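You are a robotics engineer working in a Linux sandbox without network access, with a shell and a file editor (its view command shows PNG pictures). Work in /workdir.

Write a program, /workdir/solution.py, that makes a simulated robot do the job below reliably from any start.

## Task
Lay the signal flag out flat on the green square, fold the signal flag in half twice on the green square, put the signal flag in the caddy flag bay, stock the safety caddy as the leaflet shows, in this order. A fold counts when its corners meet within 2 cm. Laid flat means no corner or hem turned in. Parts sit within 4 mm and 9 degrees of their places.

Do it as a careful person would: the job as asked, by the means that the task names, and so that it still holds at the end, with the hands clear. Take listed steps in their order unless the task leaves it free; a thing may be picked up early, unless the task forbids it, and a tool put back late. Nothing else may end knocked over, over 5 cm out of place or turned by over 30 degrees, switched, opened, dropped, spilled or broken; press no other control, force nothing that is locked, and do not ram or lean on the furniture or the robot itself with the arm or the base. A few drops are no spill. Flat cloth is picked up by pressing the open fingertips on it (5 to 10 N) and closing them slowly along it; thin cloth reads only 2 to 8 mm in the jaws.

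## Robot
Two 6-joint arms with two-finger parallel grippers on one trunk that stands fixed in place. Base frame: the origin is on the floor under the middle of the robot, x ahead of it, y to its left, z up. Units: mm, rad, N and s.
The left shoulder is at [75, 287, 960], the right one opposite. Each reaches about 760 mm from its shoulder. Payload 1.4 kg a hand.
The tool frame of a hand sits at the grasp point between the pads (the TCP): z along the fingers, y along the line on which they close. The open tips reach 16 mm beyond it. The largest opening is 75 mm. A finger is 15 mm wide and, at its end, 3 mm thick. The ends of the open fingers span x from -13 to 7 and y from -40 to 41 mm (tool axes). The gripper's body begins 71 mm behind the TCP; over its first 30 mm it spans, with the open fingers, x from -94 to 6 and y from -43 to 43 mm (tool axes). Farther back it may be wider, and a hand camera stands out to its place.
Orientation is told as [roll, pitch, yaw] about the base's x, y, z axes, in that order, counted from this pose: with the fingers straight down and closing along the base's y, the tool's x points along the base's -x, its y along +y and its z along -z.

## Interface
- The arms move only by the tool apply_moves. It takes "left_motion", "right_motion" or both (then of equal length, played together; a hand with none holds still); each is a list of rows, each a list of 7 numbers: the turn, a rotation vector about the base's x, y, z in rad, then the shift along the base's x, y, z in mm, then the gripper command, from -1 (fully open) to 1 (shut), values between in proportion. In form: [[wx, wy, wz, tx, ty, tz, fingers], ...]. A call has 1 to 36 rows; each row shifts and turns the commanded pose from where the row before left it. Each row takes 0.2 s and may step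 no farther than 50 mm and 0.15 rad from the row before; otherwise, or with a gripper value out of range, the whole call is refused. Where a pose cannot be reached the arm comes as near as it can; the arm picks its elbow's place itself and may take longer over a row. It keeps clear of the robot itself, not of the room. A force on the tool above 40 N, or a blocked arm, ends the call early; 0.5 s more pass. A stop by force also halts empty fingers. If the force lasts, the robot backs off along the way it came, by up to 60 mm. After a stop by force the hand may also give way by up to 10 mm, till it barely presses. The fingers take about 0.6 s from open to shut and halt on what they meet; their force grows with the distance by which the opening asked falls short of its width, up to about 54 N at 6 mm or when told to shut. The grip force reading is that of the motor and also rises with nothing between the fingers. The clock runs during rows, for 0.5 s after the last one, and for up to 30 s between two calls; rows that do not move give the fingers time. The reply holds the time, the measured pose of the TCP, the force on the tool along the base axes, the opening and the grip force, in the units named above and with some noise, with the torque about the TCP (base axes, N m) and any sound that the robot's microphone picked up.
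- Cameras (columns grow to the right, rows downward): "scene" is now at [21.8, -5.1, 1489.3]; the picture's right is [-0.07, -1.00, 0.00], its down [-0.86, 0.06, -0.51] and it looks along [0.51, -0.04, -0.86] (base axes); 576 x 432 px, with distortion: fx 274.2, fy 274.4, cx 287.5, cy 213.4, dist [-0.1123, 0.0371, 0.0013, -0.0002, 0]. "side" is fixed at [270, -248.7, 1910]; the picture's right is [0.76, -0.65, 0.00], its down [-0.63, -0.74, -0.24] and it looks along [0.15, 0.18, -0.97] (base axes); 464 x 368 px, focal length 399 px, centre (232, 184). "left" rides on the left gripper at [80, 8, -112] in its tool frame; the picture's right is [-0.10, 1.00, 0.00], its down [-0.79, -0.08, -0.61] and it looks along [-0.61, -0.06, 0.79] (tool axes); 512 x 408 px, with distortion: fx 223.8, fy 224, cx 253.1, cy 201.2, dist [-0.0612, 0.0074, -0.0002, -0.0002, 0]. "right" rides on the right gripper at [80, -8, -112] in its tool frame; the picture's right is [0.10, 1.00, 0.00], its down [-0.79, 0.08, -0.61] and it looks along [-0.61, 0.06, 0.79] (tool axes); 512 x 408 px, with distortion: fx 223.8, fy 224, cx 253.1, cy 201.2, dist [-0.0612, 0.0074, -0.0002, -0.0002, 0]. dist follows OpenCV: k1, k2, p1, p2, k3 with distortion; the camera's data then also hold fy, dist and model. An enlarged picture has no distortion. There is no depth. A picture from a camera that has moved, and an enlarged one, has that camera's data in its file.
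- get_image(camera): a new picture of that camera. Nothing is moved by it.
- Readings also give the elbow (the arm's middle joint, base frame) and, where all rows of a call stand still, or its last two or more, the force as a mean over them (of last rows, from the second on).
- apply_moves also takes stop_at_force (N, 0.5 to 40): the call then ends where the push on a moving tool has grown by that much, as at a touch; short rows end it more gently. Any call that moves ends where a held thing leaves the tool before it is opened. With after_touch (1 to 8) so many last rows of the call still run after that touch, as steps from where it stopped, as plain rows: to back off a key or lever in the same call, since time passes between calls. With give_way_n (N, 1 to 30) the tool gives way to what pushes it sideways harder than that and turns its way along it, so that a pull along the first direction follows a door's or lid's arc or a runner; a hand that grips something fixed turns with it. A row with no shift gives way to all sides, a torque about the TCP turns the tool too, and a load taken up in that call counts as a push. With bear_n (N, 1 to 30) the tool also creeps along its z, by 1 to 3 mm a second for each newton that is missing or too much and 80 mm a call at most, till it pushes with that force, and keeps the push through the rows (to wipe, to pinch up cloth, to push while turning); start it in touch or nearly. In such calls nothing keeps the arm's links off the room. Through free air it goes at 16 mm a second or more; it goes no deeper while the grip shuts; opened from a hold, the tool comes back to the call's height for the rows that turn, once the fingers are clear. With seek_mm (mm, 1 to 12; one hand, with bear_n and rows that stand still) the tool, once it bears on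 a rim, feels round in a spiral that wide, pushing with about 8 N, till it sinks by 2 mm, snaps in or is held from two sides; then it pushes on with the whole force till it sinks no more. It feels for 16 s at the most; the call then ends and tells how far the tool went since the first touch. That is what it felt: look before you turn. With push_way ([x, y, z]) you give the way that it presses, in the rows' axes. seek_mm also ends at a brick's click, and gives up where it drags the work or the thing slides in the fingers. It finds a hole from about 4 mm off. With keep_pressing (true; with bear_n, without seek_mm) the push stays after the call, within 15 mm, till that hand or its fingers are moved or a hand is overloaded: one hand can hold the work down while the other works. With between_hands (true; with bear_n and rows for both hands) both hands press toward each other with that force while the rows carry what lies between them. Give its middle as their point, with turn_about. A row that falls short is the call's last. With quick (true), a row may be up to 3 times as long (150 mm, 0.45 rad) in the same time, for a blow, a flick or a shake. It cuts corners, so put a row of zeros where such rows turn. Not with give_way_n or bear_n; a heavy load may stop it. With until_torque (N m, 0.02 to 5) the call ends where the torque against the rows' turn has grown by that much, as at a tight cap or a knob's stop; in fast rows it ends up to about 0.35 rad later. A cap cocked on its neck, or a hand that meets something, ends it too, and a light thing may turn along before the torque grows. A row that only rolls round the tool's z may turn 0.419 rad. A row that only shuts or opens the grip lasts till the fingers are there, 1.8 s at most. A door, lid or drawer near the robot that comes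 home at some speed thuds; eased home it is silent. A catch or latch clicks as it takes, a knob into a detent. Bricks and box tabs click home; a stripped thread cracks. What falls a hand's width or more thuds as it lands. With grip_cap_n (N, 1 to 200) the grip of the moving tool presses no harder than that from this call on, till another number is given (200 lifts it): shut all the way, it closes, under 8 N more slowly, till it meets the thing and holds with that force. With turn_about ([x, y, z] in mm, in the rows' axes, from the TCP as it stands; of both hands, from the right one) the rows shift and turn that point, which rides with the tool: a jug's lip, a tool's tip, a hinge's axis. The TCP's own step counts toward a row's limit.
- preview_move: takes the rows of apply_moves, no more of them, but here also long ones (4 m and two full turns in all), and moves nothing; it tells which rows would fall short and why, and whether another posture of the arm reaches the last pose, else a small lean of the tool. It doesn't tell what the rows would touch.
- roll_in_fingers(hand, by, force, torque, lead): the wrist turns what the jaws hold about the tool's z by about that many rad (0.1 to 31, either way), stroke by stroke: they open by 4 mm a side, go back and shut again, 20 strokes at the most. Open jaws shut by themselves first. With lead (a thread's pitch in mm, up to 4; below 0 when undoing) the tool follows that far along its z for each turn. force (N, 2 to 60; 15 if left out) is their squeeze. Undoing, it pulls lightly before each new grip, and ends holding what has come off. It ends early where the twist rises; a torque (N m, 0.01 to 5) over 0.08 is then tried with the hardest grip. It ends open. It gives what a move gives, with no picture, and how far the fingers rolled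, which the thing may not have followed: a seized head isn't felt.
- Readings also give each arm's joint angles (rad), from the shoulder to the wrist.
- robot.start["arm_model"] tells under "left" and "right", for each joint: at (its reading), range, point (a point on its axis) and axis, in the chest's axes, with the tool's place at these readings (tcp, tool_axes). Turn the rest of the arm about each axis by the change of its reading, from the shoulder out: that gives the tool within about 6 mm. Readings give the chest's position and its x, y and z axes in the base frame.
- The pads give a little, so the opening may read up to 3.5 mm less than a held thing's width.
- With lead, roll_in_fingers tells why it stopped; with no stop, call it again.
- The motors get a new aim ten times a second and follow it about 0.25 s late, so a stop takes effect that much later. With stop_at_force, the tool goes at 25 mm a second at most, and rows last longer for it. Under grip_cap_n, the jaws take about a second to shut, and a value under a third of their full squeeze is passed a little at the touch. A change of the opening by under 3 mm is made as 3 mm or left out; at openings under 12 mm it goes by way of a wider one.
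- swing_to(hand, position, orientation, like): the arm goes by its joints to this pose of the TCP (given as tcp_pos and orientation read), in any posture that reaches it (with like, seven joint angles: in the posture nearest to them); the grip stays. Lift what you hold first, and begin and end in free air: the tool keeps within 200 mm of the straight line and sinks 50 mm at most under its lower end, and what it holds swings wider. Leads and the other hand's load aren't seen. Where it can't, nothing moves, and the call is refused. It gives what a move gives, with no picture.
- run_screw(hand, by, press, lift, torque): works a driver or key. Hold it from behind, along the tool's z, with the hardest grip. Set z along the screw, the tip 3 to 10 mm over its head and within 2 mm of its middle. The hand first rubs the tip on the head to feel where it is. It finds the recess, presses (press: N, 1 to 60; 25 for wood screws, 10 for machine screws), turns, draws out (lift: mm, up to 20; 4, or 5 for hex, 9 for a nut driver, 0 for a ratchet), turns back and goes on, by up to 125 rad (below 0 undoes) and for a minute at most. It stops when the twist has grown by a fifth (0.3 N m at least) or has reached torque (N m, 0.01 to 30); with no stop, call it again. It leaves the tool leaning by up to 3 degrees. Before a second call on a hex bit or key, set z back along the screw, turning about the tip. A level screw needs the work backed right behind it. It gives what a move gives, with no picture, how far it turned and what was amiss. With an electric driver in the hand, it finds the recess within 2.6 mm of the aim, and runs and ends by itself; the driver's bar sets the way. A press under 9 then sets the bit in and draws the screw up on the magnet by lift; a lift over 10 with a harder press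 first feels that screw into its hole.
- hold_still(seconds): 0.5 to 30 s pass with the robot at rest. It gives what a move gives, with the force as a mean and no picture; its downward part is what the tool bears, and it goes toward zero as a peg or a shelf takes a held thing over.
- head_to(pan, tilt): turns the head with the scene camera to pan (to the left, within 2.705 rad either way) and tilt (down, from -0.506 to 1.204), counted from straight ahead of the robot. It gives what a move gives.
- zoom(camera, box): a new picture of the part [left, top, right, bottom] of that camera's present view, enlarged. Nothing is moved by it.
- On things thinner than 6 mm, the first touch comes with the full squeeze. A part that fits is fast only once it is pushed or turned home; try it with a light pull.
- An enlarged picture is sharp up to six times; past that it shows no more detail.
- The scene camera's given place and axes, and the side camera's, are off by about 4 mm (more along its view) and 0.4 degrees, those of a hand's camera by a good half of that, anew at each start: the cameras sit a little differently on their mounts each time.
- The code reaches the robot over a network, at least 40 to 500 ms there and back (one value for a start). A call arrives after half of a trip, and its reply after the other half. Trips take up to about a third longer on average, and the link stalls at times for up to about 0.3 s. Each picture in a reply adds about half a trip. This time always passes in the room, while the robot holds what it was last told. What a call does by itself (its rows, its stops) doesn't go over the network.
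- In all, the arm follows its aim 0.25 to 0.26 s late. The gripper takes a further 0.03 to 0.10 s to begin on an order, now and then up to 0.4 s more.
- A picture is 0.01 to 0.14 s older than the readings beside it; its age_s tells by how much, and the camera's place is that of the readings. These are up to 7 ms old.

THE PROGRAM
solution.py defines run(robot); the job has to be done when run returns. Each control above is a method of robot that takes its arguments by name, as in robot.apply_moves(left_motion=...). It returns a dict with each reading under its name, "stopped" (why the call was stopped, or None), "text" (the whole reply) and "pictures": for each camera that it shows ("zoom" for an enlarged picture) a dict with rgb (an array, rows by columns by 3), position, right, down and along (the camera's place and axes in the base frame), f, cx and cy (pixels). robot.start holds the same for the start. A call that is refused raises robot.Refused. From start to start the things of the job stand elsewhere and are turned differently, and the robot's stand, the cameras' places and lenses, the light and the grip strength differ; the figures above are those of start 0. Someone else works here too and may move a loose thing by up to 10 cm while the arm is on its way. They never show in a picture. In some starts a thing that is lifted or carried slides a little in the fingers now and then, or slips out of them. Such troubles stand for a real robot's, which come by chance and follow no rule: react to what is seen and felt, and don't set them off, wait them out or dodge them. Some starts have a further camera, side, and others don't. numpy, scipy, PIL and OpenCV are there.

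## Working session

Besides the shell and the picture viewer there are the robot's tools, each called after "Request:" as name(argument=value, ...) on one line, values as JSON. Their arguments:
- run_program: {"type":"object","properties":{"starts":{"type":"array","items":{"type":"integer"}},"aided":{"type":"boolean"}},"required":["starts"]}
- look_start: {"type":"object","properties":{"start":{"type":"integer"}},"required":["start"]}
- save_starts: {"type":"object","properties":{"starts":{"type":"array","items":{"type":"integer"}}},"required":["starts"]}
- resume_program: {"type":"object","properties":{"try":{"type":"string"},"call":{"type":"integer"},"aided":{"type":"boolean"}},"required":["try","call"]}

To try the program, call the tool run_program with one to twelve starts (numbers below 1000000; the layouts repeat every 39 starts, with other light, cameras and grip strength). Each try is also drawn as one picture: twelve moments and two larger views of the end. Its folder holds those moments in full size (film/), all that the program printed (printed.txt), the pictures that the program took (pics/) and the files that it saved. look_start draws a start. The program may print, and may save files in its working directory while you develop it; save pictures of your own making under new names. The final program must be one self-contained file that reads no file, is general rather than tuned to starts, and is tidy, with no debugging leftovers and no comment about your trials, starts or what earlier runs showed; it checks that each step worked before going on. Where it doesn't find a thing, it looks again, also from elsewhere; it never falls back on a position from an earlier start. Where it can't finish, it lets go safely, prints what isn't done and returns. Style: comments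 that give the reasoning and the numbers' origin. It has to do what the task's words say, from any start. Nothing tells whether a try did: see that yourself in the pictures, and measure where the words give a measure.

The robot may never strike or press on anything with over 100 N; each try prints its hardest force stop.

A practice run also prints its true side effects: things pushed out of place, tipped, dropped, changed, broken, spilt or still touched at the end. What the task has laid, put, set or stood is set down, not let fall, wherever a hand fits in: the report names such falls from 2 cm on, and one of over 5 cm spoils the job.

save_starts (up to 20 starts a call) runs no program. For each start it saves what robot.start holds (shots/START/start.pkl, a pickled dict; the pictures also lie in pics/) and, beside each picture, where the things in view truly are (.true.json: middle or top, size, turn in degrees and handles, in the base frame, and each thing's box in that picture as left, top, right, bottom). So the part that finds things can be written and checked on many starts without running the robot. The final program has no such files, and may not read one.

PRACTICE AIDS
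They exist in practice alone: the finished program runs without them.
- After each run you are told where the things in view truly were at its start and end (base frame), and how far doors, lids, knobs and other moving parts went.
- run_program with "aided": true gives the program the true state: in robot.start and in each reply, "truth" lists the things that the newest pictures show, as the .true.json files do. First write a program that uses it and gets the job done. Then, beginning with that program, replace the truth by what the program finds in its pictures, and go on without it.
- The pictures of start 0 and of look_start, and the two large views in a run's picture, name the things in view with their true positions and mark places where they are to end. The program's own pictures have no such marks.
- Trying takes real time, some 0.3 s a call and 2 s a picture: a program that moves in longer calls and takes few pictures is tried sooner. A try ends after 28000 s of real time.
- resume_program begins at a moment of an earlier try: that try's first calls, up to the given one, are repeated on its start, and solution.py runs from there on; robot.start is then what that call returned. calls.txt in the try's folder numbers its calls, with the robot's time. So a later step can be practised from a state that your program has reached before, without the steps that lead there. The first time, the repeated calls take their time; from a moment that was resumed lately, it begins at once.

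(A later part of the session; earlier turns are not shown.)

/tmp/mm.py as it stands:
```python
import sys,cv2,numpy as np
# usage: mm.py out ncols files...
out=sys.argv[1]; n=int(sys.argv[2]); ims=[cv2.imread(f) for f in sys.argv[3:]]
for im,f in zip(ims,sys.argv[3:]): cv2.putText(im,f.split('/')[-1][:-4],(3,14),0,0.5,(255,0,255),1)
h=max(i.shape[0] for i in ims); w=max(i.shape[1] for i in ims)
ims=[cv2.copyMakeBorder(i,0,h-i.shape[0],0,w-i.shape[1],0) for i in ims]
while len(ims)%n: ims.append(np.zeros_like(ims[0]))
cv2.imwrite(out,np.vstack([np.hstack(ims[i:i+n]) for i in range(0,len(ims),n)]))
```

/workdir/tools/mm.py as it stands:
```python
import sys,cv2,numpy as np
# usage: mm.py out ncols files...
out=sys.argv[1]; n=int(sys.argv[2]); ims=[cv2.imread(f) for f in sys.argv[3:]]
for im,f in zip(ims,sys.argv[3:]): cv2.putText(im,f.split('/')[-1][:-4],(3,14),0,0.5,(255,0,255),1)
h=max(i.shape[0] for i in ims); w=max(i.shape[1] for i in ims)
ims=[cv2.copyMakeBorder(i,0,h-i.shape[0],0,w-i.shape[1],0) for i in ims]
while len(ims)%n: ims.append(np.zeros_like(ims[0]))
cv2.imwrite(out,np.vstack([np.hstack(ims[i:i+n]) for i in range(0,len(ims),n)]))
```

```bash
cd /workdir; cat src/20_arm.py src/30_bench.py
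```

```text
# ---------------------------------------------------------------------------
# The arms
# ---------------------------------------------------------------------------
# Links and joint ranges as robot.start["arm_model"] gives them. The angles used here are
# azimuth, shoulder, elbow, wrist pitch, wrist roll and spin, all 0 with the upper arm
# upright, the forearm level and the fingers straight down.
ARM_BASE = {"left": np.array([60.0, 300.0, 960.0]), "right": np.array([60.0, -300.0, 960.0])}
LINKS = np.array([[20.0, 0, 0], [0, 0, 264.0], [245.0, 0, 60.0], [0, 0, -74.0], [-44.0, 0, -166.3]])
JOINT_LOW = np.array([-2.5, -1.536, -1.33, -3.107, -1.536, -2.059])   # -1.33: elbow straight
JOINT_HIGH = np.array([2.5, 2.059, 1.483, -0.035, 1.536, 2.059])
FINGERS_DOWN = np.diag([-1.0, 1.0, -1.0])
FULL_GAP = 75.0
TIP_IN_TOOL = np.array([-3.0, 0.0, 16.0])     # midway between the fingertips


def tool_axes(yaw, tilt=0.0, spin=0.0):
    """Fingers down, leaned forward by tilt along the heading yaw, and spun about their axis."""
    return turn([0, 0, yaw]) @ turn([0, -tilt, 0]) @ turn([0, 0, spin]) @ FINGERS_DOWN


def tcp_for(tip, R):
    """The TCP's place that puts the fingertips at a point."""
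    return tip - R @ TIP_IN_TOOL


def chain(side, q):
    """Places of shoulder, elbow, the two wrist joints and the TCP, and the tool's axes."""
    turns = [[0, 0, q[0]], [0, q[1], 0], [0, q[2], 0], [0, q[3], 0]]
    p, R, points = ARM_BASE[side], np.eye(3), []
    for step, link in zip([*map(turn, turns), turn([q[4], 0, 0]) @ turn([0, 0, q[5]])], LINKS):
        R = R @ step
        p = p + R @ link
        points.append(p)
    return np.array(points), R @ FINGERS_DOWN


def joint_angles(side, p, R):
    """Elbow-up angles for a TCP pose; the elbow is left straight where it is out of reach."""
    wrist = p - R @ FINGERS_DOWN @ LINKS[4] - ARM_BASE[side]
    azimuth = heading(wrist)
    m = turn([0, 0, -azimuth]) @ R @ FINGERS_DOWN
    pitch, roll = math.atan2(m[0, 2], m[2, 2]), -math.asin(np.clip(m[1, 2], -1, 1))
    spin = math.atan2(m[1, 0], m[1, 1])
    out = math.hypot(*wrist[:2]) - LINKS[0, 0] - LINKS[3, 2] * math.sin(pitch)
    rise = wrist[2] - LINKS[3, 2] * math.cos(pitch)
    upper, fore, span = LINKS[1, 2], length(LINKS[2]), math.hypot(out, rise)
    at_shoulder = math.acos(np.clip((upper ** 2 + span ** 2 - fore ** 2) / (2 * upper * span), -1, 1))
    at_elbow = math.acos(np.clip((upper ** 2 + fore ** 2 - span ** 2) / (2 * upper * fore), -1, 1))
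    shoulder = math.atan2(out, rise) - at_shoulder
    elbow = math.pi / 2 + math.atan2(LINKS[2, 2], LINKS[2, 0]) - at_elbow
    return np.array([azimuth, shoulder, elbow, pitch - shoulder - elbow, roll, spin])


class Calibration:
    """How the true pose of a hand differs from its reading, learnt from its camera.

    The 21 numbers: zero errors of the six joints, sag of the three that bear weight, and a
    turn and shift each at the tool and at the arm's base."""

    SPREAD = np.r_[[0.015] * 3, [0.06] * 3, [0.002, 0.003, 0.012],
                   [0.015] * 3, [5.0] * 3, [0.006] * 3, [18.0] * 3]
    # Play in the joints: how well a pose repeats (rad, mm).
    PLAY = np.r_[[0.003] * 3, [0.8] * 3]

    def __init__(self, side):
        self.side, self.x, self.sightings = side, np.zeros(21), []

    def posture(self, p, R):
        """What the model needs of a reading: joint angles, levers of the weight, pose."""
        q = joint_angles(self.side, p, R)
        points, axes = chain(self.side, q)
        out = (points - points[0])[:, :2] @ toward(q[0]) / 100
        hand = 0.7 * out[3] + 0.3 * out[4]      # about where the hand's weight acts
        levers = np.array([1.1 * out[1] + 0.6 * out[2] + 1.5 * hand,
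                           0.6 * (out[2] - out[1]) + 1.5 * (hand - out[1]), 1.5 * (hand - out[2])])
        return q, levers, p - points[4], turn(turn_of(R @ axes.T))

    def predict(self, x, posture):
        q, levers, rest_p, rest_R = posture
        points, R = chain(self.side, q + x[:6] + np.r_[0, x[6:9] * levers, 0, 0])
        p, R = points[4] + rest_p + R @ x[12:15], rest_R @ R @ turn(x[9:12])
        base, lean = ARM_BASE[self.side], turn(x[15:18])
        return base + lean @ (p - base) + x[18:], lean @ R

    def true(self, p, R):
        return self.predict(self.x, self.posture(p, R))

    def reading(self, p, R):
        """The reading at which the hand truly has this pose."""
        read_p, read_R = p, turn(turn_of(R))
        for _ in range(4):
            got_p, got_R = self.true(read_p, read_R)
            read_p, read_R = read_p + p - got_p, turn(turn_of(R @ got_R.T)) @ read_R
        return read_p, read_R

    def learn(self, read, true, information):
        """Add a sighting: the reading, the true pose, and how firmly the picture fixed that
        pose (information matrix of a turn about the TCP and a shift)."""
        softened = information - information @ np.linalg.solve(
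            information + np.diag(self.PLAY ** -2), information)
        values, vectors = np.linalg.eigh(softened)
        weights = (vectors * np.sqrt(np.maximum(values, 0))).T
        self.sightings = self.sightings[-59:] + [(self.posture(*read), true, weights)]

        def misses(scaled):
            rows = [scaled]
            for posture, (true_p, true_R), weights in self.sightings:
                p, R = self.predict(scaled * self.SPREAD, posture)
                rows.append(weights @ np.r_[cv2.Rodrigues(R @ true_R.T)[0].ravel(), p - true_p])
            return np.concatenate(rows)

        self.x = self.SPREAD * least_squares(misses, self.x / self.SPREAD, loss="soft_l1",
                                             f_scale=2.5, max_nfev=6).x


class Arm:
    """One arm. Poses passed in and out are true poses; readings stay inside."""

    def __init__(self, robot, side):
        self.robot, self.side = robot, side
        self.calibration = Calibration(side)
        self.note(robot.start)
        self.aim = self.read            # the commanded pose, which rows go on from
        self.opening = self.gap
        self.lens = View(robot.start["pictures"][side])
        self.mount = self.read[1].T @ (self.lens.p - self.read[0]), self.read[1].T @ self.lens.R

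    def note(self, reply):
        def value(name):
            return np.array(reply[f"{self.side}_{name}"], float)

        axes = Rotation.from_euler("xyz", value("orientation")).as_matrix() @ FINGERS_DOWN
        self.read = value("tcp_pos"), axes
        self.gap, self.force = float(value("finger_gap")), value("wrist_force")
        self.torque = value("ft_torque")
        if f"{self.side}_mean force" in reply:
            self.force = value("mean force")

    @property
    def pose(self):
        return self.calibration.true(*self.read)

    @property
    def aimed(self):
        return self.calibration.true(*self.aim)

    def azimuth(self, p):
        return heading(p[:2] - ARM_BASE[self.side][:2])

    def slack(self, p, R):
        """How far (rad) the joints stay from their limits at a pose; not over 0 if out of reach."""
        q = joint_angles(self.side, *self.calibration.reading(p, R))
        room = np.minimum(q - JOINT_LOW, JOINT_HIGH - q)
        # A straightening elbow loses reach and stiffness long before its limit.
        return float(min(room.min(), 0.3 * (q[2] - JOINT_LOW[2])))

    def leaned(self, p, R, pivot=TIP_IN_TOOL, slack=0.1):
        """The pose itself if it is well in reach. Else the tool leans forward about a point
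        of its own, just far enough: that brings the wrist nearer and unbends it."""
        azimuth = self.azimuth(p)
        axis = np.array([math.sin(azimuth), -math.cos(azimuth), 0])
        best = (-np.inf, p, R)
        for angle in np.radians(np.arange(0, 80, 1.5)):
            axes = turn(axis * angle) @ R
            spot = p + (R - axes) @ pivot
            room = self.slack(spot, axes)
            if room > best[0]:
                best = (room, spot, axes)
            if room > slack:
                break
        return best[1:]

    def level_axes(self, spots, closing):
        """The most upright, least spun axes that reach all these spots on the bench with both
        fingertips level, closing along a heading."""
        yaws = sorted((closing - math.pi / 2, closing + math.pi / 2),
                      key=lambda yaw: abs(wrap(yaw - self.azimuth(spots[0]))))
        choices = [tool_axes(yaw, tilt) for tilt in np.radians(np.arange(0, 46, 3)) for yaw in yaws]
        return max(choices, key=lambda R: min(0.13, *(
            self.slack(tcp_for(at_height(xy, 5), R), R) for xy in spots)))

    def row(self, pose, opening):
        """The row that takes the commanded pose to this reading."""
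        (p, R), fingers = pose, np.clip(1 - 2 * opening / FULL_GAP, -1, 1)
        row = [*turn_of(R @ self.aim[1].T), *(p - self.aim[0]), fingers]
        self.aim, self.opening = pose, opening
        return [float(value) for value in row]

    def play(self, poses, openings=None, **options):
        return play({self: (poses, openings or [self.opening] * len(poses))}, **options)

    def follow(self, way, opening=None, **options):
        return follow({self: way}, openings=None if opening is None else {self: opening}, **options)

    def sweep(self, start, goal, parts=6):
        """Poses from start to goal on an arc round the arm's base. The wrist joints go
        straight from one angle to the other, so none runs into its limit on the way."""
        ends = []
        for p, R in (start, goal):
            q = joint_angles(self.side, p, R)
            offset = p - ARM_BASE[self.side]
            ends.append(np.r_[heading(offset), length(offset[:2]), p[2], q[0], q[1:4].sum(), q[4:]])
        way = []
        for share in np.arange(1, parts + 1) / parts:
            bearing, out, z, azimuth, pitch, roll, spin = ends[0] + share * (ends[1] - ends[0])
            R = turn([0, 0, azimuth]) @ turn([0, pitch, 0]) @ turn([roll, 0, 0]) @ turn([0, 0, spin])
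            way.append((np.r_[ARM_BASE[self.side][:2] + out * toward(bearing), z], R @ FINGERS_DOWN))
        return way

    def go(self, p, R, **options):
        return self.follow([(np.asarray(p, float), R)], **options)

    def travel(self, p, R, opening=None, clear=90.0):
        """Rise until the fingertips are so far over the bench, swing across, and go to a pose."""
        start, axes = self.aimed
        z = TABLE + clear + TIP_IN_TOOL[2]
        start, above = (np.r_[spot[:2], max(spot[2], z)] for spot in (start, p))
        parts = math.ceil(length(above - start) / 90 + 0.01)
        return self.follow([(start, axes), *self.sweep((start, axes), (above, R), parts), (p, R)],
                           step=48, opening=opening)

    def shift(self, by, step=10.0, rest=0, **options):
        return ease({self: by}, max(1, math.ceil(length(by) / step)), rest=rest, **options)

    def fingers(self, opening, rows=4, rest=2, **options):
        openings = list(np.linspace(self.opening, opening, rows + 1)[1:]) + [opening] * rest
        return self.play([self.aim] * len(openings), openings, **options)

    def rest(self, seconds=0.5):
        self.note(self.robot.hold_still(seconds=seconds))

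    @property
    def tip(self):
        p, R = self.pose
        return p + R @ TIP_IN_TOOL

    def resume_from_reading(self):
        """In free air, after a call that moved the command by itself."""
        self.aim = self.read[0], self.aim[1]

    def settle(self, p, R, tolerance=1.5, tries=3):
        """Friction leaves the hand up to 4 mm from its command: steer that out."""
        goal_p, goal_R = self.calibration.reading(np.asarray(p, float), R)
        for _ in range(tries):
            off, twist = goal_p - self.read[0], turn_of(goal_R @ self.read[1].T)
            if length(off) < tolerance and length(twist) < 0.02:
                break
            off, twist = off * min(1, 15 / (length(off) + 1e-9)), np.clip(twist, -0.05, 0.05)
            self.play([(self.aim[0] + 0.8 * off, turn(0.6 * twist) @ self.aim[1])] * 3)

    def camera_pose(self, p, R):
        return p + R @ self.mount[0], R @ self.mount[1]

    def hand_pose(self, view):
        R = view.R @ self.mount[1].T
        return view.p - R @ self.mount[0], R


def between(a, b, share):
    """The pose at a share of the straight way from pose a to pose b."""
    return a[0] + (b[0] - a[0]) * share, turn(turn_of(b[1] @ a[1].T) * share) @ a[1]


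def divide(a, b, step):
    """Rows that take some arms from poses a to poses b, at most step mm a row. A row may
    turn 0.15 rad; slow moves turn more slowly too."""
    count = max(max(length(b[arm][0] - a[arm][0]) / step,
                    length(turn_of(b[arm][1] @ a[arm][1].T)) / min(0.14, step / 120)) for arm in a)
    count = max(1, math.ceil(count))
    return [{arm: between(a[arm], b[arm], k / count) for arm in a} for k in range(1, count + 1)]


def play(plans, longest=49.0, **options):
    """Run arms together through their readings and openings, {arm: (poses, openings)}.
    Gives why they stopped early, or None."""
    rows, last = [], {arm: arm.aim for arm in plans}
    for k in range(len(next(iter(plans.values()))[0])):
        goal = {arm: poses[k] for arm, (poses, _) in plans.items()}
        rows += [{arm: (row[arm], plans[arm][1][k]) for arm in plans} for row in divide(last, goal, longest)]
        last = goal
    for first in range(0, len(rows), 36):
        part = rows[first:first + 36]
        motions = {f"{arm.side}_motion": [arm.row(*row[arm]) for row in part] for arm in plans}
        reply = next(iter(plans)).robot.apply_moves(**motions, **options)
        why = reply["stopped"] or ("out of reach" if "out of reach" in reply["text"] else None)
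        for arm in plans:
            arm.note(reply)
            if why:
                # The command now lies about as far along the rows as the tool got.
                _, R = min((row[arm][0] for row in part), key=lambda pose: length(pose[0] - arm.read[0]))
                arm.aim = arm.read[0], R if length(turn_of(R @ arm.read[1].T)) < 0.04 else arm.read[1]
        if why:
            LOG("STOPPED", why)
            return why
    return None


def ease(shifts, rows, opening=None, rest=1, **options):
    """Shift the commands of some arms evenly over some rows, and their openings with them."""
    shares = np.r_[np.arange(1, rows + 1) / rows, np.ones(rest)]
    return play({arm: ([(arm.aim[0] + k * np.asarray(by, float), arm.aim[1]) for k in shares],
                       [arm.opening + (0 if opening is None else k * (opening - arm.opening)) for k in shares])
                 for arm, by in shifts.items()}, **options)


def follow(ways, step=40.0, openings=None, rest=0, **options):
    """Take arms together through equally many true poses, at most step mm a row, leaning a
    tool where it would be out of reach; then stand still for some rows."""
    at, rows = {arm: arm.aimed for arm in ways}, []
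    for poses in zip(*ways.values()):
        goal = dict(zip(ways, poses))
        rows += [{arm: arm.calibration.reading(*arm.leaned(*row[arm], slack=0.07)) for arm in ways}
                 for row in divide(at, goal, step)]
        at = goal
    rows += rows[-1:] * rest
    return play({arm: ([row[arm] for row in rows], [(openings or {}).get(arm, arm.opening)] * len(rows))
                 for arm in ways}, longest=min(49.0, 1.5 * step), **options)


# ---------------------------------------------------------------------------
# The bench as the cameras show it
# ---------------------------------------------------------------------------
# What the gripper hides from its own camera at any opening, as (right, down) over depth.
GRIPPER_IN_VIEW = np.array([[-0.36, -0.2], [0.36, -0.2], [0.95, 0.35], [0.95, 1.2], [-0.95, 1.2], [-0.95, 0.35]])


class Bench:
    """Knows where the green square and the caddy are, and takes calibrated pictures."""

    def __init__(self, robot):
        self.robot = robot
        self.left, self.right = Arm(robot, "left"), Arm(robot, "right")
        self.head_error = np.zeros(6)
        self.square = self.caddy = self.head = self.gaze = None

    def park(self, arm):
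        """Lift a hand and take it to the side, out of the head camera's view of the bench."""
        spot = np.array([110.0, 620.0 if arm is self.left else -620.0, TABLE + 240])
        if length(arm.aimed[0] - spot) > 10:
            arm.travel(spot, tool_axes(arm.azimuth(spot), 0.25), clear=110 if arm is self.left else 190)

    def mounted(self, view):
        """A head picture, its pose corrected for how the camera sits on its mount."""
        return view.nudged(np.r_[view.R @ self.head_error[:3], view.R @ self.head_error[3:]])

    def face(self, pan, tilt=1.0):
        if self.gaze != (pan, tilt):
            self.gaze = pan, tilt
            self.robot.head_to(pan=pan, tilt=tilt)
            self.left.rest()        # a picture may be 0.14 s older than the pose told with it

    def overview(self):
        self.head = self.mounted(View(self.robot.get_image(camera="scene")["pictures"]["scene"]))
        return self.head

    def enlarge(self, camera, wide, points):
        """An enlarged picture of the part of a camera's wide view that holds the points."""
        uv = wide.project(np.reshape(points, (-1, 3)))
        half = np.minimum(np.maximum(np.ptp(uv, axis=0) / 2 + 4, 24), wide.size / 2)
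        middle = np.clip((uv.min(0) + uv.max(0)) / 2, half, wide.size - half)
        box = [int(v) for v in (*(middle - half), *(middle + half))]
        return View(self.robot.zoom(camera=camera, box=box)["pictures"]["zoom"])

    def close_up(self, points):
        """An enlarged picture of these points from the head, its pose corrected."""
        return self.mounted(self.enlarge("scene", self.head, points))

    @staticmethod
    def spot_square(view):
        plan = Plan(view, (100, -800), (900, 800), 0, 5.0)
        green, wood = plan.mask(GREEN), plan.mask(WOOD)
        pose, score = plan.best_match(
            [(green, lambda own: 2.0 * within(own, SQUARE) - within(own, SQUARE, 40)),
             (wood, lambda own: -1.0 * within(own, SQUARE))], np.radians(np.arange(-88, 92, 2)), 330)
        # The flag hides up to three quarters of it.
        return pose if score > 0.12 * np.prod(SQUARE) else None

    @staticmethod
    def spot_caddy(view):
        plan = Plan(view, (100, -800), (900, 800), FOAM, 5.0)
        foam_size, foam_middle = (122, 224), (95, 0)

        def rim(own):
            return within(own, CADDY, 2) & ~within(own, foam_size, 0, foam_middle)

        pose, score = plan.best_match(
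            [(plan.mask(ORANGE), lambda own: 1.0 * rim(own)),
             (plan.mask(DARK), lambda own: 1.0 * within(own, foam_size, 0, foam_middle)),
             (plan.mask(WOOD, GREEN), lambda own: -1.0 * within(own, CADDY))],
            np.radians(np.arange(-180, 180, 3)), 210)
        return pose if score > 0.3 * np.prod(CADDY) else None

    def survey(self):
        """Find square and caddy. Their known sizes on the level bench also show how the head
        camera sits on its mount (off by about 4 mm and 0.4 degrees)."""
        for pan, tilt in ((-0.12, 1.0), (0.25, 0.95), (-0.45, 0.95), (0.0, 0.75)):
            self.face(pan, tilt)
            wide = self.overview()
            square, caddy = self.spot_square(wide), self.spot_caddy(wide)
            if square is None or caddy is None:
                continue
            of_square = self.close_up(at_height(placed(square, box_corners(SQUARE, 25)), 0))
            of_caddy = self.close_up(at_height(placed(caddy, box_corners(CADDY, 30)), 20))

            def scene(x):
                return [(of_square.nudged(x), square_outline(x[6:9])),
                        (of_caddy.nudged(x), caddy_outline(x[9:], wide.p))]

            fit = Fit(scene, np.r_[np.zeros(6), square, caddy],
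                      np.r_[[0.007] * 3, [4.0] * 3, [30, 30, 0.1] * 2], reaches=(20, 14, 9, 5, 3, 2))
            if fit.agreeing > 300:
                self.head_error = np.r_[fit.x[:3] @ wide.R, fit.x[3:6] @ wide.R]
                self.square, self.caddy = fit.x[6:9], fit.x[9:]
                return
        raise Failed("the green square and the caddy were not found")

    def hand_view(self, arm, points=None):
        """A picture from a hand, enlarged if points are given, posed by the calibration.
        Also gives the hand's reading at that moment."""
        if points is None:
            view = View(self.robot.get_image(camera=arm.side)["pictures"][arm.side])
        else:
            wide = arm.lens.at(*arm.camera_pose(*arm.pose))
            view = self.enlarge(arm.side, wide, points)
        read = arm.hand_pose(view)
        return view.at(*arm.camera_pose(*arm.calibration.true(*read))), read

    def rough_turn(self, view):
        """Before any calibration a hand is off by up to 7 degrees. Try turns of its camera
        until the colours on and round square and caddy fall into place."""
        grid = np.stack(np.meshgrid(np.arange(-240, 241, 12.0), np.arange(-240, 241, 12.0)), -1).reshape(-1, 2)
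        patches = [(self.caddy, within(grid, BAY, -4, BAY_MIDDLE), FOAM, ORANGE),
                   (self.caddy, within(grid, (110, 215), 0, (95, 0)), FOAM, DARK),
                   (self.caddy, within(grid, (20, 234), 0, (180, 0)), RIM, WOOD),
                   (self.square, within(grid, SQUARE, -4) & ~within(grid, SQUARE, -30), 0, GREEN),
                   (self.square, within(grid, SQUARE, 30) & ~within(grid, SQUARE, 4), 0, WOOD)]
        points = np.vstack([at_height(placed(pose, grid[part]), height) for pose, part, height, _ in patches])
        wanted = np.concatenate([np.full(part.sum(), colour) for _, part, _, colour in patches])

        def score(twist):
            seen = sample(view.classes, view.nudged(np.r_[twist, 0, 0, 0]).project(points), smooth=False)
            return (seen == wanted).sum() - 3 * ((seen != wanted) & np.isin(seen, (WOOD, ORANGE, GREEN))).sum()

        best = np.zeros(3)
        for spacing in np.radians([2.0, 0.7]):
            ticks = spacing * np.arange(-4, 5)
            best = max(best + np.stack(np.meshgrid(ticks, ticks, ticks), -1).reshape(-1, 3), key=score)
        return view.nudged(np.r_[best, 0, 0, 0])

    def sight(self, arm, rough=False):
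        """Measure a hand's true pose against square and caddy and teach its calibration."""
        view, read = self.hand_view(arm)
        view.hide(GRIPPER_IN_VIEW * view.f + view.centre)
        if rough:
            view = self.rough_turn(view)
        outline = square_outline(self.square) + caddy_outline(self.caddy, view.p)
        tcp = arm.hand_pose(view)[0]

        def posed(x):
            return view.at(tcp + turn(x[:3]) @ (view.p - tcp) + x[3:], turn(x[:3]) @ view.R)

        spread = np.r_[[0.04] * 3, [15.0] * 3] * (1 if rough else 0.4)
        fit = Fit(lambda x: [(posed(x), outline)], np.zeros(6), spread,
                  reaches=(14, 10, 7, 5, 3, 2) if rough else (8, 5, 3, 2))
        good = fit.agreeing > max(50 if arm.calibration.sightings else 120, 0.75 * fit.found.sum())
        LOG("sight", arm.side, tcp, fit.agreeing, fit.found.sum(), np.degrees(fit.x[:3]), fit.x[3:], fit.doubt[3:])
        if good:
            arm.calibration.learn(read, arm.hand_pose(posed(fit.x)), fit.information)
        return good

    def least_tilt(self, arm, p, spin=0.0, slack=0.12):
        """The most upright tool axes with which an arm reaches a point."""
        for tilt in np.radians(np.arange(0, 61, 5)):
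            R = tool_axes(arm.azimuth(p), tilt, spin)
            if arm.slack(p, R) > slack:
                break
        return R

    def calibrate(self, arm, stations):
        """Sight the bench from stations (xy, height, spin) until the arm knows its errors."""
        for xy, height, spin in stations:
            p = at_height(xy, height)
            arm.travel(p, self.least_tilt(arm, p, spin), opening=FULL_GAP, clear=110)
            arm.rest()
            self.sight(arm, rough=len(arm.calibration.sightings) < 3)
        if len(arm.calibration.sightings) < 3:
            raise Failed(f"the {arm.side} hand's camera could not make out the bench")
```

```bash
cd /workdir; cat src/10_geometry.py src/40_flag.py
```

```text
# ---------------------------------------------------------------------------
# Geometry and cameras
# ---------------------------------------------------------------------------
def turn(vector):
    """Rotation matrix of a rotation vector."""
    return cv2.Rodrigues(np.asarray(vector, float))[0]


def turn_of(matrix):
    """Rotation vector of a rotation matrix."""
    return Rotation.from_matrix(matrix).as_rotvec()


def unit(v):
    v = np.asarray(v, float)
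    return v / (np.linalg.norm(v, axis=-1, keepdims=True) + 1e-12)


def length(v):
    return float(np.linalg.norm(v))


def wrap(angle, period=2 * math.pi):
    return (angle + period / 2) % period - period / 2


def heading(v):
    return math.atan2(v[1], v[0])


def toward(angle):
    return np.array([math.cos(angle), math.sin(angle)])


def at_height(xy, height):
    """The 3D point(s) at this height over the bench."""
    xy = np.asarray(xy, float)[..., :2]
    return np.concatenate([xy, np.full(xy.shape[:-1] + (1,), TABLE + height)], -1)


def placed(pose, xy):
    """Where points of a thing lie whose pose on the bench is (x, y, yaw)."""
    c, s = math.cos(pose[2]), math.sin(pose[2])
    return np.asarray(xy, float) @ np.array([[c, s], [-s, c]]) + pose[:2]


def local(pose, xy):
    """The inverse of placed()."""
    c, s = math.cos(pose[2]), math.sin(pose[2])
    return (np.asarray(xy, float)[..., :2] - pose[:2]) @ np.array([[c, -s], [s, c]])


def box_corners(size, margin=0.0):
    """Corners of a rectangle, anticlockwise from the far left one."""
    return np.array([[1, 1], [-1, 1], [-1, -1], [1, -1]]) * (np.array(size) / 2 + margin)


WOOD, ORANGE, GREEN, DARK, RED, YELLOW, PALE, BLUE = range(1, 9)


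def colour_classes(rgb):
    """Class of each pixel. Hue (degrees) keeps the things apart in any light:
    red 1-8, orange 17-23, wood 30-41, yellow 44-56, green 84-146, blue about 218."""
    smooth = cv2.GaussianBlur(rgb, (0, 0), 0.9).astype(np.float32) / 255
    hue, sat, val = cv2.split(cv2.cvtColor(smooth, cv2.COLOR_RGB2HSV))
    hue = np.where(hue > 330, hue - 360, hue)
    classes = np.zeros(hue.shape, np.uint8)
    classes[(sat < 0.32) & (val < 0.42)] = DARK
    classes[val < 0.13] = DARK
    classes[(sat < 0.3) & (val >= 0.42)] = PALE
    lit = val > 0.18
    classes[lit & (hue > 26) & (hue < 46) & (sat >= 0.32) & (sat < 0.7)] = WOOD
    classes[lit & (hue > 12) & (hue <= 26) & (sat > 0.55)] = ORANGE
    classes[lit & (hue <= 12) & (sat > 0.5)] = RED
    classes[lit & (hue > 36) & (hue < 64) & (sat > np.interp(hue, [40, 46], [0.7, 0.52]))] = YELLOW
    classes[(val > 0.22) & (hue > 68) & (hue < 175) & (sat > 0.12) & (classes != PALE)] = GREEN
    classes[(hue > 68) & (hue < 175) & (sat > 0.12) & (val >= 0.42) & (val < 0.78)] = GREEN
    classes[lit & (hue > 200) & (hue < 245) & (sat > 0.35)] = BLUE
    return classes


def sample(image, uv, smooth=True):
    """Values of an image at pixel positions of any shape; 0 outside it."""
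    flat = np.clip(uv, -1e4, 1e4).reshape(-1, 2).astype(np.float32)
    count = len(flat)
    flat = np.vstack([flat, np.zeros((-count % 256 + 256, 2), np.float32)])  # remap wants a 2D block
    out = cv2.remap(image, flat.reshape(-1, 256, 2), None,
                    cv2.INTER_LINEAR if smooth else cv2.INTER_NEAREST)
    return out.reshape(len(flat), -1)[:count].reshape(uv.shape[:-1] + image.shape[2:])


class View:
    """A picture with its camera: place p and axes R (columns right, down, along)."""

    def __init__(self, picture):
        self.rgb = np.ascontiguousarray(picture["rgb"])
        self.p = np.array(picture["position"], float)
        axes = np.array([picture["right"], picture["down"], picture["along"]], float).T
        self.R = Rotation.from_matrix(axes).as_matrix()
        self.f = np.array([picture["f"], picture.get("fy", picture["f"])], float)
        self.centre = np.array([picture["cx"], picture["cy"]], float)
        self.dist = np.array(picture.get("dist", np.zeros(5)), float)
        self.size = np.array(self.rgb.shape[1::-1])
        self.classes = colour_classes(self.rgb)
        self.smooth = cv2.GaussianBlur(self.rgb.astype(np.float32), (0, 0), 0.7)

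    def at(self, p, R):
        """The same picture, taken to be from another pose."""
        view = copy.copy(self)
        view.p, view.R = p, R
        return view

    def nudged(self, step):
        """The same picture, its camera turned by step[:3] and shifted by step[3:6]."""
        return self.at(self.p + step[3:6], turn(step[:3]) @ self.R)

    def project(self, points):
        q = (np.asarray(points, float) - self.p) @ self.R
        # Points far off the axis are kept out there: the lens model folds them back.
        depth = np.maximum(q[..., 2], 0.5 * np.hypot(q[..., 0], q[..., 1]) + 1e-6)
        x, y = q[..., 0] / depth, q[..., 1] / depth
        k1, k2, p1, p2, k3 = self.dist
        r = x * x + y * y
        bent = np.stack([x * k + 2 * p1 * x * y + p2 * (r + 2 * x * x),
                         y * k + p1 * (r + 2 * y * y) + 2 * p2 * x * y], -1)
        return bent * self.f + self.centre

    def inside(self, uv, border=0):
        return np.all((uv >= border) & (uv <= self.size - 1 - border), -1)

    def hide(self, polygon):
        """Take a polygon (pixels) out of all measurements."""
        cv2.fillPoly(self.classes, [np.round(np.clip(polygon, -1e4, 1e4)).astype(np.int32)], 0)


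class Plan:
    """A picture redrawn as a map of the level plane at some height; rows run along x."""

    def __init__(self, view, low, high, height, step):
        self.low, self.step = np.array(low, float), step
        self.xy = np.stack(np.meshgrid(np.arange(low[0], high[0], step),
                                       np.arange(low[1], high[1], step), indexing="ij"), -1)
        uv = view.project(at_height(self.xy, height))
        self.rgb = sample(view.smooth, uv)
        self.classes = sample(view.classes, uv, smooth=False)

    def mask(self, *classes):
        return np.isin(self.classes, classes)

    def best_match(self, layers, yaws, reach):
        """The pose (x, y, yaw) and score at which a pattern fits best.
        Each layer is a mask with a function that weighs the pattern's own points."""
        ticks = np.arange(-round(reach / self.step), round(reach / self.step) + 1) * self.step
        grid = np.stack(np.meshgrid(ticks, ticks, indexing="ij"), -1)
        best = (None, -np.inf)
        for yaw in yaws:
            own = local(np.array([0, 0, yaw]), grid)
            score = sum(cv2.filter2D(mask.astype(np.float32), -1, weigh(own).astype(np.float32),
                                     borderType=cv2.BORDER_CONSTANT) for mask, weigh in layers)
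            cell = np.unravel_index(score.argmax(), score.shape)
            if score[cell] * self.step ** 2 > best[1]:
                best = (np.array([*self.xy[cell], yaw]), score[cell] * self.step ** 2)
        return best


def within(own, size, margin=0.0, middle=(0.0, 0.0)):
    """Which points lie in a rectangle."""
    return np.all(np.abs(own - middle) <= np.array(size) / 2 + margin, -1)


# ---------------------------------------------------------------------------
# Fitting outlines to pictures
# ---------------------------------------------------------------------------
class Outline:
    """Points on edges. Each has the edge's direction, the way out of the thing, and
    the colour classes to be met inside and outside (as bit sets)."""

    def __init__(self, points, along, out, inner, outer):
        self.points = np.asarray(points, float)
        self.along, self.out = (np.broadcast_to(v, self.points.shape) for v in (along, out))
        self.inner, self.outer = (
            np.full(len(points), sum(1 << c for c in classes)) for classes in (inner, outer))

    def __add__(self, other):
        both = copy.copy(self)
        for name, value in vars(self).items():
            setattr(both, name, np.concatenate([value, getattr(other, name)]))
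        return both

    def __radd__(self, zero):
        return self


def straight_edge(a, b, inner, outer, count=56):
    """A level edge from a to b with the thing on its left."""
    share = (np.arange(1, count) / count)[:, None]
    along = unit(b - a)
    return Outline(a + share * (b - a), along, np.cross(along, UP), inner, outer)


def square_outline(pose):
    corners = at_height(placed(pose, box_corners(SQUARE)), 0)
    return sum(straight_edge(corners[i - 1], corners[i], [GREEN], [WOOD]) for i in range(4))


def caddy_outline(pose, eye):
    """The rims of the holes, and the caddy's outline as it shows from the eye."""
    angles = np.arange(32) * math.pi / 16
    out = np.c_[np.cos(angles), np.sin(angles), 0 * angles]
    edges = [Outline(at_height(placed(pose, hole[:2]), FOAM) + hole[2] * out, np.cross(UP, out),
                     out, [DARK, ORANGE], [DARK]) for hole in HOLES.values()]
    corners = placed(pose, box_corners(CADDY))
    for i in range(4):
        a, b = corners[i - 1], corners[i]
        # A wall that faces the eye ends at its foot, any other at its rim.
        faces_eye = np.dot([b[1] - a[1], a[0] - b[0]], eye[:2] - a) > 0
        height = 0 if faces_eye else RIM
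        edges.append(straight_edge(at_height(a, height), at_height(b, height), [ORANGE], [WOOD, GREEN]))
    return sum(edges)


def find_edges(view, outline, reach):
    """Look up to reach pixels across each outline point for the edge that it stands for.
    Gives which were found, where (pixels), and the edges' outward normals."""
    uv = view.project(outline.points)
    along = unit(view.project(outline.points + 0.5 * outline.along) - uv)
    normal = np.c_[along[:, 1], -along[:, 0]]
    outward = view.project(outline.points + 0.5 * outline.out) - uv
    normal *= np.where((normal * outward).sum(1) < 0, -1, 1)[:, None]
    offsets = np.arange(-reach - 4, reach + 4.01, 0.5)
    probes = uv[:, None] + normal[:, None] * offsets[:, None]
    profile = sum(sample(view.smooth, probes + k * along[:, None]) for k in (-1.5, 0, 1.5)) / 3
    slope = 2 * np.linalg.norm(ndimage.gaussian_filter1d(profile, 1.5, axis=1, order=1), axis=2)
    bits = 1 << sample(view.classes, probes, smooth=False).astype(int)
    # The colours are read 3 px (6 probes) to either side, clear of the blur.
    right_colours = ((np.roll(bits, 6, 1) & outline.inner[:, None] > 0)
                     & (np.roll(bits, -6, 1) & outline.outer[:, None] > 0))
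    peak = (slope > np.roll(slope, 1, 1)) & (slope >= np.roll(slope, -1, 1)) & (slope > 3.5)
    # Grain makes slopes of up to about 3 levels a pixel; from 12 on an edge is beyond doubt.
    merit = np.where(peak & right_colours & (np.abs(offsets) <= reach),
                     np.minimum(slope, 12) * np.exp(-(offsets / reach) ** 2), 0)
    best = np.clip(merit.argmax(1), 1, len(offsets) - 2)
    a, b, c = (slope[np.arange(len(uv)), best + k] for k in (-1, 0, 1))
    offset = offsets[best] + np.clip(0.25 * (a - c) / np.minimum(a - 2 * b + c, -1e-6), -0.5, 0.5)
    spot = uv + normal * offset[:, None]
    return (merit.max(1) > 0) & view.inside(spot, 4), spot, normal


class Fit:
    """Fits numbers x so that outlines meet the edges in their pictures.
    scene(x) gives a list of (view, outline); spread tells how far from start x may be."""

    PIXEL_NOISE = 0.6   # three times the scatter, as neighbouring points err alike

    def __init__(self, scene, start, spread, reaches=(12, 8, 5, 3, 2)):
        start, spread = np.array(start, float), np.array(spread, float)
        self.x = start
        for reach in reaches:
            edges = [find_edges(view, outline, reach) for view, outline in scene(self.x)]

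            def misses(x):
                return np.concatenate([
                    ((view.project(outline.points[found]) - spot[found]) * normal[found]).sum(1)
                    for (view, outline), (found, spot, normal) in zip(scene(x), edges)])

            for _ in range(3):   # Gauss-Newton; Cauchy weights shut out false edges
                self.miss = misses(self.x)
                slopes = np.array([(misses(self.x + step) - self.miss) * 1e3
                                   for step in np.diag(spread) * 1e-3]).reshape(len(start), -1).T
                weight = 1 / (1 + (self.miss / (0.25 * reach)) ** 2) / self.PIXEL_NOISE ** 2
                firmness = slopes.T @ (slopes * weight[:, None])
                pull = slopes.T @ (weight * self.miss) + (self.x - start) / spread
                self.x = self.x - spread * np.linalg.solve(firmness + np.eye(len(start)), pull)
        self.information = firmness / np.outer(spread, spread)
        self.doubt = spread * np.sqrt(np.diag(np.linalg.inv(firmness + np.eye(len(start)))))
        self.found = np.concatenate([found for found, _, _ in edges])
        self.agreeing = int((np.abs(self.miss) < 1.0).sum())


# ---------------------------------------------------------------------------
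# Seeing the flag
# ---------------------------------------------------------------------------
# The flag's own x runs along the hoist, from its yellow to its red end; its y points to the
# hoist. Its origin is where its middle would be if it lay flat.
HOIST = FLAG[1] / 2
BACKGROUND = [WOOD, GREEN]


def hoist_outline(pose):
    """The edges of the flag's hoist end, which lies flat whatever the fly does."""
    def edge(a, b, inner, outer):
        return straight_edge(*at_height(placed(pose, [a, b]), 0), inner, outer, count=40)

    x, inner, end = FLAG[0] / 2, HOIST - BAND, HOIST - 200
    return (edge((x, HOIST), (-x, HOIST), [PALE], BACKGROUND)
            + edge((-x, inner), (x - 30, inner), [PALE], [YELLOW])
            + edge((-x, inner), (-x, end), [YELLOW], BACKGROUND)
            + edge((x, end), (x, inner - 20), [RED], BACKGROUND))


def spot_flag(view, low, high):
    """The flag's rough pose, from its white band with the yellow beside it; None if not there."""
    plan = Plan(view, low, high, 0, 5.0)

    def box(size, y):
        return lambda own: 1.0 * within(own + (0, HOIST - 60), size, 0, (0, y))

    def side(own, margin):
        own = own + (0, HOIST - 60)
        return 1.0 * within(own, (FLAG[0] + 2 * margin, 140), 0, (0, HOIST - 70 + margin))

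    def yellow(own):
        x, y = np.moveaxis(own + (0, HOIST - 60), -1, 0)
        return side(own, 0) * (y < HOIST - BAND) * np.sign(y / FLAG[1] - x / FLAG[0])

    # The pattern is centred 60 mm inside the hoist, which keeps it small.
    pose, score = plan.best_match(
        [(plan.mask(PALE), lambda own: 2 * box((FLAG[0], BAND), HOIST - BAND / 2)(own)),
         (plan.mask(YELLOW), yellow),
         (plan.mask(*BACKGROUND), lambda own: 0.5 * side(own, 15) - 1.5 * side(own, 0))],
        np.radians(np.arange(-180, 180, 4)), 185)
    return np.r_[placed(pose, (0, 60 - HOIST)), pose[2]] if score > 22000 else None


def cloth_mask(classes, *more):
    """The largest patch of flag colours. Red and yellow blur to orange where they meet."""
    mask = ndimage.binary_closing(np.isin(classes, (RED, YELLOW, *more)), iterations=3)
    labels, count = ndimage.label(ndimage.binary_opening(ndimage.binary_fill_holes(mask), iterations=2))
    return (labels == 1 + np.bincount(labels.ravel(), minlength=2)[1:].argmax()) & (count > 0)


class Spread:
    """The unfolded flag in a picture: its pose, and how far the cloth reaches from the hoist.
    Where that is less than the flag's length, the rest lies turned over on it as a flap."""

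    def __init__(self, view, rough):
        fit = Fit(lambda pose: [(view, hoist_outline(pose))], rough, [15, 15, 0.07], reaches=(20, 12, 7))
        self.pose, self.seen = fit.x, (np.abs(fit.miss) < 4).sum() > 70
        self.xs, self.ys = np.arange(-190.0, 191, 2), np.arange(HOIST - BAND - 5, -HOIST - 45, -2)
        own = np.stack(np.meshgrid(self.xs, self.ys, indexing="ij"), -1)
        classes = sample(view.classes, view.project(at_height(placed(self.pose, own), 0)), smooth=False)
        self.mask = cloth_mask(np.pad(classes, ((0, 0), (6, 0)), mode="edge"))[:, 6:]
        self.reaches = BAND + 4 + 2.0 * self.mask.sum(1)

        # The middle of the cloth's weight, with the flap laid back along the fold.
        inside = np.abs(self.xs) < 125
        slope, middle = np.polyfit(self.xs[inside], HOIST - self.reaches[inside], 1)
        out = unit([slope, -1.0])
        grid = own[within(own, FLAG)]
        grid = np.vstack([grid, own[np.abs(self.xs) < FLAG[0] / 2, :13].reshape(-1, 2) + (0, BAND + 4)])
        grid -= 2 * np.maximum((grid - (0, middle)) @ out, 0)[:, None] * out
        self.middle = grid.mean(0)
        self.radius = np.linalg.norm(grid - self.middle, axis=1).mean()

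    def reach(self, x):
        return float(np.median(self.reaches[np.abs(self.xs - x) < 9]))

    def sides(self, y):
        """Own x of the two long edges at own y."""
        rows = self.mask[:, np.abs(self.ys - y) < 9].mean(1) > 0.5
        return (self.xs[rows][0] - 1, self.xs[rows][-1] + 1) if rows.any() else (0.0, 0.0)

    @property
    def shortfall(self):
        """The depth of the flap where it is deepest."""
        return FLAG[1] - min(self.reach(x) for x in range(-130, 131, 20))

    @property
    def flat(self):
        # A hem that turns in takes 40 mm or more; a slight wave takes up to about 15.
        widths = [np.ptp(self.sides(y)) for y in range(-160, 151, 20)]
        return self.shortfall < 22 and min(widths) > FLAG[0] - 24


class Folded:
    """The folded flag on the square: a rectangle that lies roughly square to the bench.
    Its pose has x pointing away from the robot; size is its depth and width."""

    def __init__(self, view, low, high, height=3.0):
        plan = Plan(view, low, high, height, 1.5)
        self.classes, self.xy = plan.classes, plan.xy
        self.mask = cloth_mask(plan.classes, PALE)
        self.seen = self.mask.sum() * 1.5 ** 2 > 0.15 * np.prod(FLAG)
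        if not self.seen:
            return
        points = plan.xy[self.mask]
        # The turn at which the cloth is most compact, as a rectangle is along its sides.
        yaw = min(np.radians(np.arange(-44, 45, 0.5)),
                  key=lambda yaw: np.abs(local(np.r_[points.mean(0), yaw], points)).sum())
        self.pose = np.r_[points.mean(0), yaw]
        self.points = local(self.pose, points)
        self.size = np.array([np.ptp(self.span(0, 0)), np.ptp(self.span(1, 0))])

    def span(self, axis, at, width=24):
        """From where to where the cloth runs along one of its own axes, at a place on the other."""
        near = self.points[np.abs(self.points[:, 1 - axis] - at) < width / 2, axis]
        return np.percentile(near, [1, 99]) + np.array([-1, 1]) * 0.01 * np.ptp(near)
```

```bash
cd /workdir; nproc; free -g | head -2; cat runs/117_start4/log.txt | cut -c1-220; ls runs/117_start4
```

```text
2
               total        used        free      shared  buff/cache   available
Mem:               3           0           3           0           0           3
  18 #10 sight left [416.57  -9.2  941.29] 163 173 [ 0.97  1.43 -1.02] [ 0.83  4.85 -2.99] [1.09 0.55 0.24]
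  21 #13 sight left [ 344.85 -117.8   892.9 ] 215 249 [ 2.79 -1.22 -1.68] [-3.15 -1.37 -4.05] [0.37 0.27 0.3 ]
  24 #16 sight left [448.03  57.63 872.64] 80 84 [ 0.66  2.81 -0.72] [ 14.77  -1.04 -15.67] [5.31 1.84 5.58]
  27 #19 sight left [323.89 110.62 968.02] 102 107 [0.29 0.29 0.24] [ 1.22  2.55 -1.02] [1.65 0.65 0.57]
  30 #22 sight left [270.99  12.86 889.28] 99 109 [ 0.03 -0.52  0.05] [ 0.61 -2.27 -1.71] [1.07 0.58 1.38]
  33 #25 sight left [272.49 343.75 898.76] 146 157 [-0.63 -0.14  0.05] [-4.68 -3.81 -5.17] [0.93 0.51 0.84]
  36 #28 sight left [285.26 213.02 959.06] 175 181 [-0.2  -0.53 -0.32] [-1.49  1.31  0.29] [0.51 0.56 0.28]
  40 #31 sight left [321.23 513.67 908.67] 95 96 [-0.28 -0.37  0.17] [-1.23 -1.83 -2.89] [0.8  0.49 3.08]
  44 #34 sight left [382.06 463.73 888.36] 71 71 [-0.16 -0.02 -0.07] [ 0.73 -0.8   0.07] [3.34 1.31 0.75]
  51 #38 sight right [ 335.42 -197.29  997.03] 173 178 [-0.17 -0.19 -0.28] [ 3.79 -5.13  5.72] [0.65 0.27 0.54]
  54 #41 sight right [ 439.75 -235.08  959.88] 212 233 [ 0.03 -0.02  0.01] [1.09 2.31 0.59] [0.76 0.25 0.41]
  58 #44 sight right [ 304.47 -140.92  913.85] 84 87 [ 2.48  3.62 -2.09] [-4.7   1.63 -5.21] [0.81 0.51 0.26]
  61 #47 sight right [ 459.07 -106.77  909.88] 248 267 [-0.09  0.07  0.12] [-1.12  0.22 -1.46] [0.36 0.12 0.16]
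  64 #50 sight right [337.02  63.75 905.13] 243 263 [-0.29  0.02  0.1 ] [-0.61 -0.64 -1.29] [0.5  0.33 0.31]
  66 #53 sight right [280.17 -18.49 887.2 ] 172 175 [-0.22  0.18 -0.19] [3.12 0.5  0.41] [0.3  0.43 0.45]
  69 #56 sight right [ 420.52 -136.75  871.57] 142 150 [0.07 0.05 0.09] [ 0.8  -1.15  0.1 ] [0.33 0.13 0.16]
  73 #57 start 4
  73 #57 MARK ready
  73 #57 VARIANT skew -12 pre 235 K 35 wide 0
  76 #61 SPREAD [417. 216.   6.] reach [320, 286, 262, 240, 228]  err [2.  0.3 0.2] | 245,391,0 253,95,0 470,309,1 549,420,0 top 29 open 0.74
  77 #61 tow [-111.16   10.56] [305.39 215.77] [281.02 419.52] [347.27 329.64 -48.18] 0.0
  92 #66 down [ 0.72 -0.12  0.7 ] [1.4  0.67 6.41]
 165 #68 glided [-2.48 -2.84  0.  ] [-0.6 -1.7  5.1]
 181 #72 SPREAD [350. 330. -45.] reach [290, 280, 256, 234, 220]  err [ 1.7 -0.1  0.1] | 375,573,0 153,378,-4 456,346,1 591,356,0 top 28 open 0.74
 181 #72 tow [60.56 39.33] [420.32 315.05] [263.36 105.66] [ 237.5   173.07 -102.01] 0.0
 204 #77 down [-0.37 -0.6   0.07] [-1.61  0.31  6.19]
 297 #80 glided [2.38 6.98 1.13] [2.7 0.2 4.9]
 309 #84 SPREAD [ 240.  180. -102.] reach [270, 254, 240, 226, 218]  err [ 2.3  0.1 -0. ] | 455,291,0 176,372,0 311,99,1 394,-8,0 top 29 open 0.74
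 309 #84 MARK edge
 327 #90 down [-0.65 -0.27  0.02] [-2.35 -0.02  6.17] [ 0.03 -1.18  0.9 ] [-1.   -0.87  6.48]
 328 #91    down 455,291,0 176,372,0 311,99,1 394,-8,0 top 29 open 0.74 Bw 289 Cw 102
 347 #92 glided [4.17 0.98 0.45] [3.  0.8 4. ] [ 4.83 -0.62  1.68] [4.1 2.3 6.2]
 360 #94    push70 409,285,2 177,368,-17 281,90,1 349,-4,20 top 20 open 0.64 Bw 244 Cw 85
 380 #95 glided [4.12 1.5  0.63] [ 2.9 -0.4  5.2] [ 4.33 -0.71  1.3 ] [3.6 2.  6.5]
 393 #97    push30 366,283,0 176,373,-52 236,92,1 309,-6,16 top 20 open 0.51 Bw 203 Cw 90
 405 #98 glided [4.   1.74 0.38] [ 2.5 -0.4  5.6] [ 4.13 -0.58  1.16] [3.1 1.1 6.7]
 412 #100    push10 346,283,0 174,357,-177 165,59,-240 289,-6,16 top 16 open 0.42 Bw 183 Cw 134
 412 #100 MARK hung
 438 #102 glided [-5.23 -1.53 -0.04] [-1.6 -0.5  5.5] [-3.9  -0.45  1.2 ] [-2.  -1.7  4. ]
 439 #103    pull-200 362,318,0 169,324,-173 173,19,-175 365,31,16 top 16 open 0.53 Bw 192 Cw 192
 462 #104 glided [-5.76 -1.52 -0.26] [-3.1 -0.3  4.5] [-10.03   1.     1.98] [0.8 3.8 8. ]
 463 #105    pull-110 452,318,0 171,331,-88 176,27,-96 446,32,16 top 16 open 0.74 Bw 281 Cw 269
 489 #106 glided [-4.4  -1.44 -0.54] [-4.4 -0.4  5. ] [-2.82  3.84  4.33] [-4.1 -3.1  3.8]
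 490 #107    pull-30 533,318,0 167,326,0 168,21,0 537,34,11 top 12 open 0.96 Bw 365 Cw 369
 507 #108 glided [-5.53 -1.12 -0.54] [ 3.6 -0.7  9. ] [0.4  5.77 6.03] [-4.7 -2.8  4.2]
 508 #109    pull19 581,318,0 214,318,0 222,13,0 589,37,10 top 14 open 0.96 Bw 366 Cw 367
 526 #114 SPREAD [389. 171. -89.] reach [362, 362, 362, 360, 360] flat err [-4.6  0.3 -0.4] | 581,318,0 214,318,0 222,13,0 588,32,9 top 12 open 0.96
 526 #114 MARK dropped
calls.txt
film
film.png
log.txt
pics
printed.txt
s061_spread.pkl
s061_spread.png
s072_spread.pkl
s072_spread.png
s084_spread.pkl
s084_spread.png
s091_down.pkl
s091_down.png
s094_push70.pkl
s094_push70.png
s097_push30.pkl
s097_push30.png
s100_push10.pkl
s100_push10.png
s103_pull-200.pkl
s103_pull-200.png
s105_pull-110.pkl
s105_pull-110.png
s107_pull-30.pkl
s107_pull-30.png
s109_pull19.pkl
s109_pull19.png
s114_spread.pkl
s114_spread.png
solution.py
state_100.pkl
state_114.pkl
state_57.pkl
state_84.pkl
trace.txt
```

```bash
cd /workdir; cd runs/117_start4; ../../tools/mont.sh 3 $PWD/s091_down.png $PWD/s094_push70.png $PWD/s097_push30.png $PWD/s100_push10.png $PWD/s105_pull-110.png $PWD/s114_spread.png; cat ../../tools/mont.sh; ls /workdir/v/m.png v/m.png
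```

```text
#!/bin/bash
# montage: ncols files...
cd /workdir; n=$1; shift; python3 tools/mm.py v/m.png $n "$@"; python3 -c "
import cv2
im=cv2.imread('v/m.png'); k=min(1,1700/im.shape[1]); cv2.imwrite('v/m.png',cv2.resize(im,None,fx=k,fy=k,interpolation=cv2.INTER_AREA))"
/workdir/v/m.pngls: cannot access 'v/m.png': No such file or directory
```

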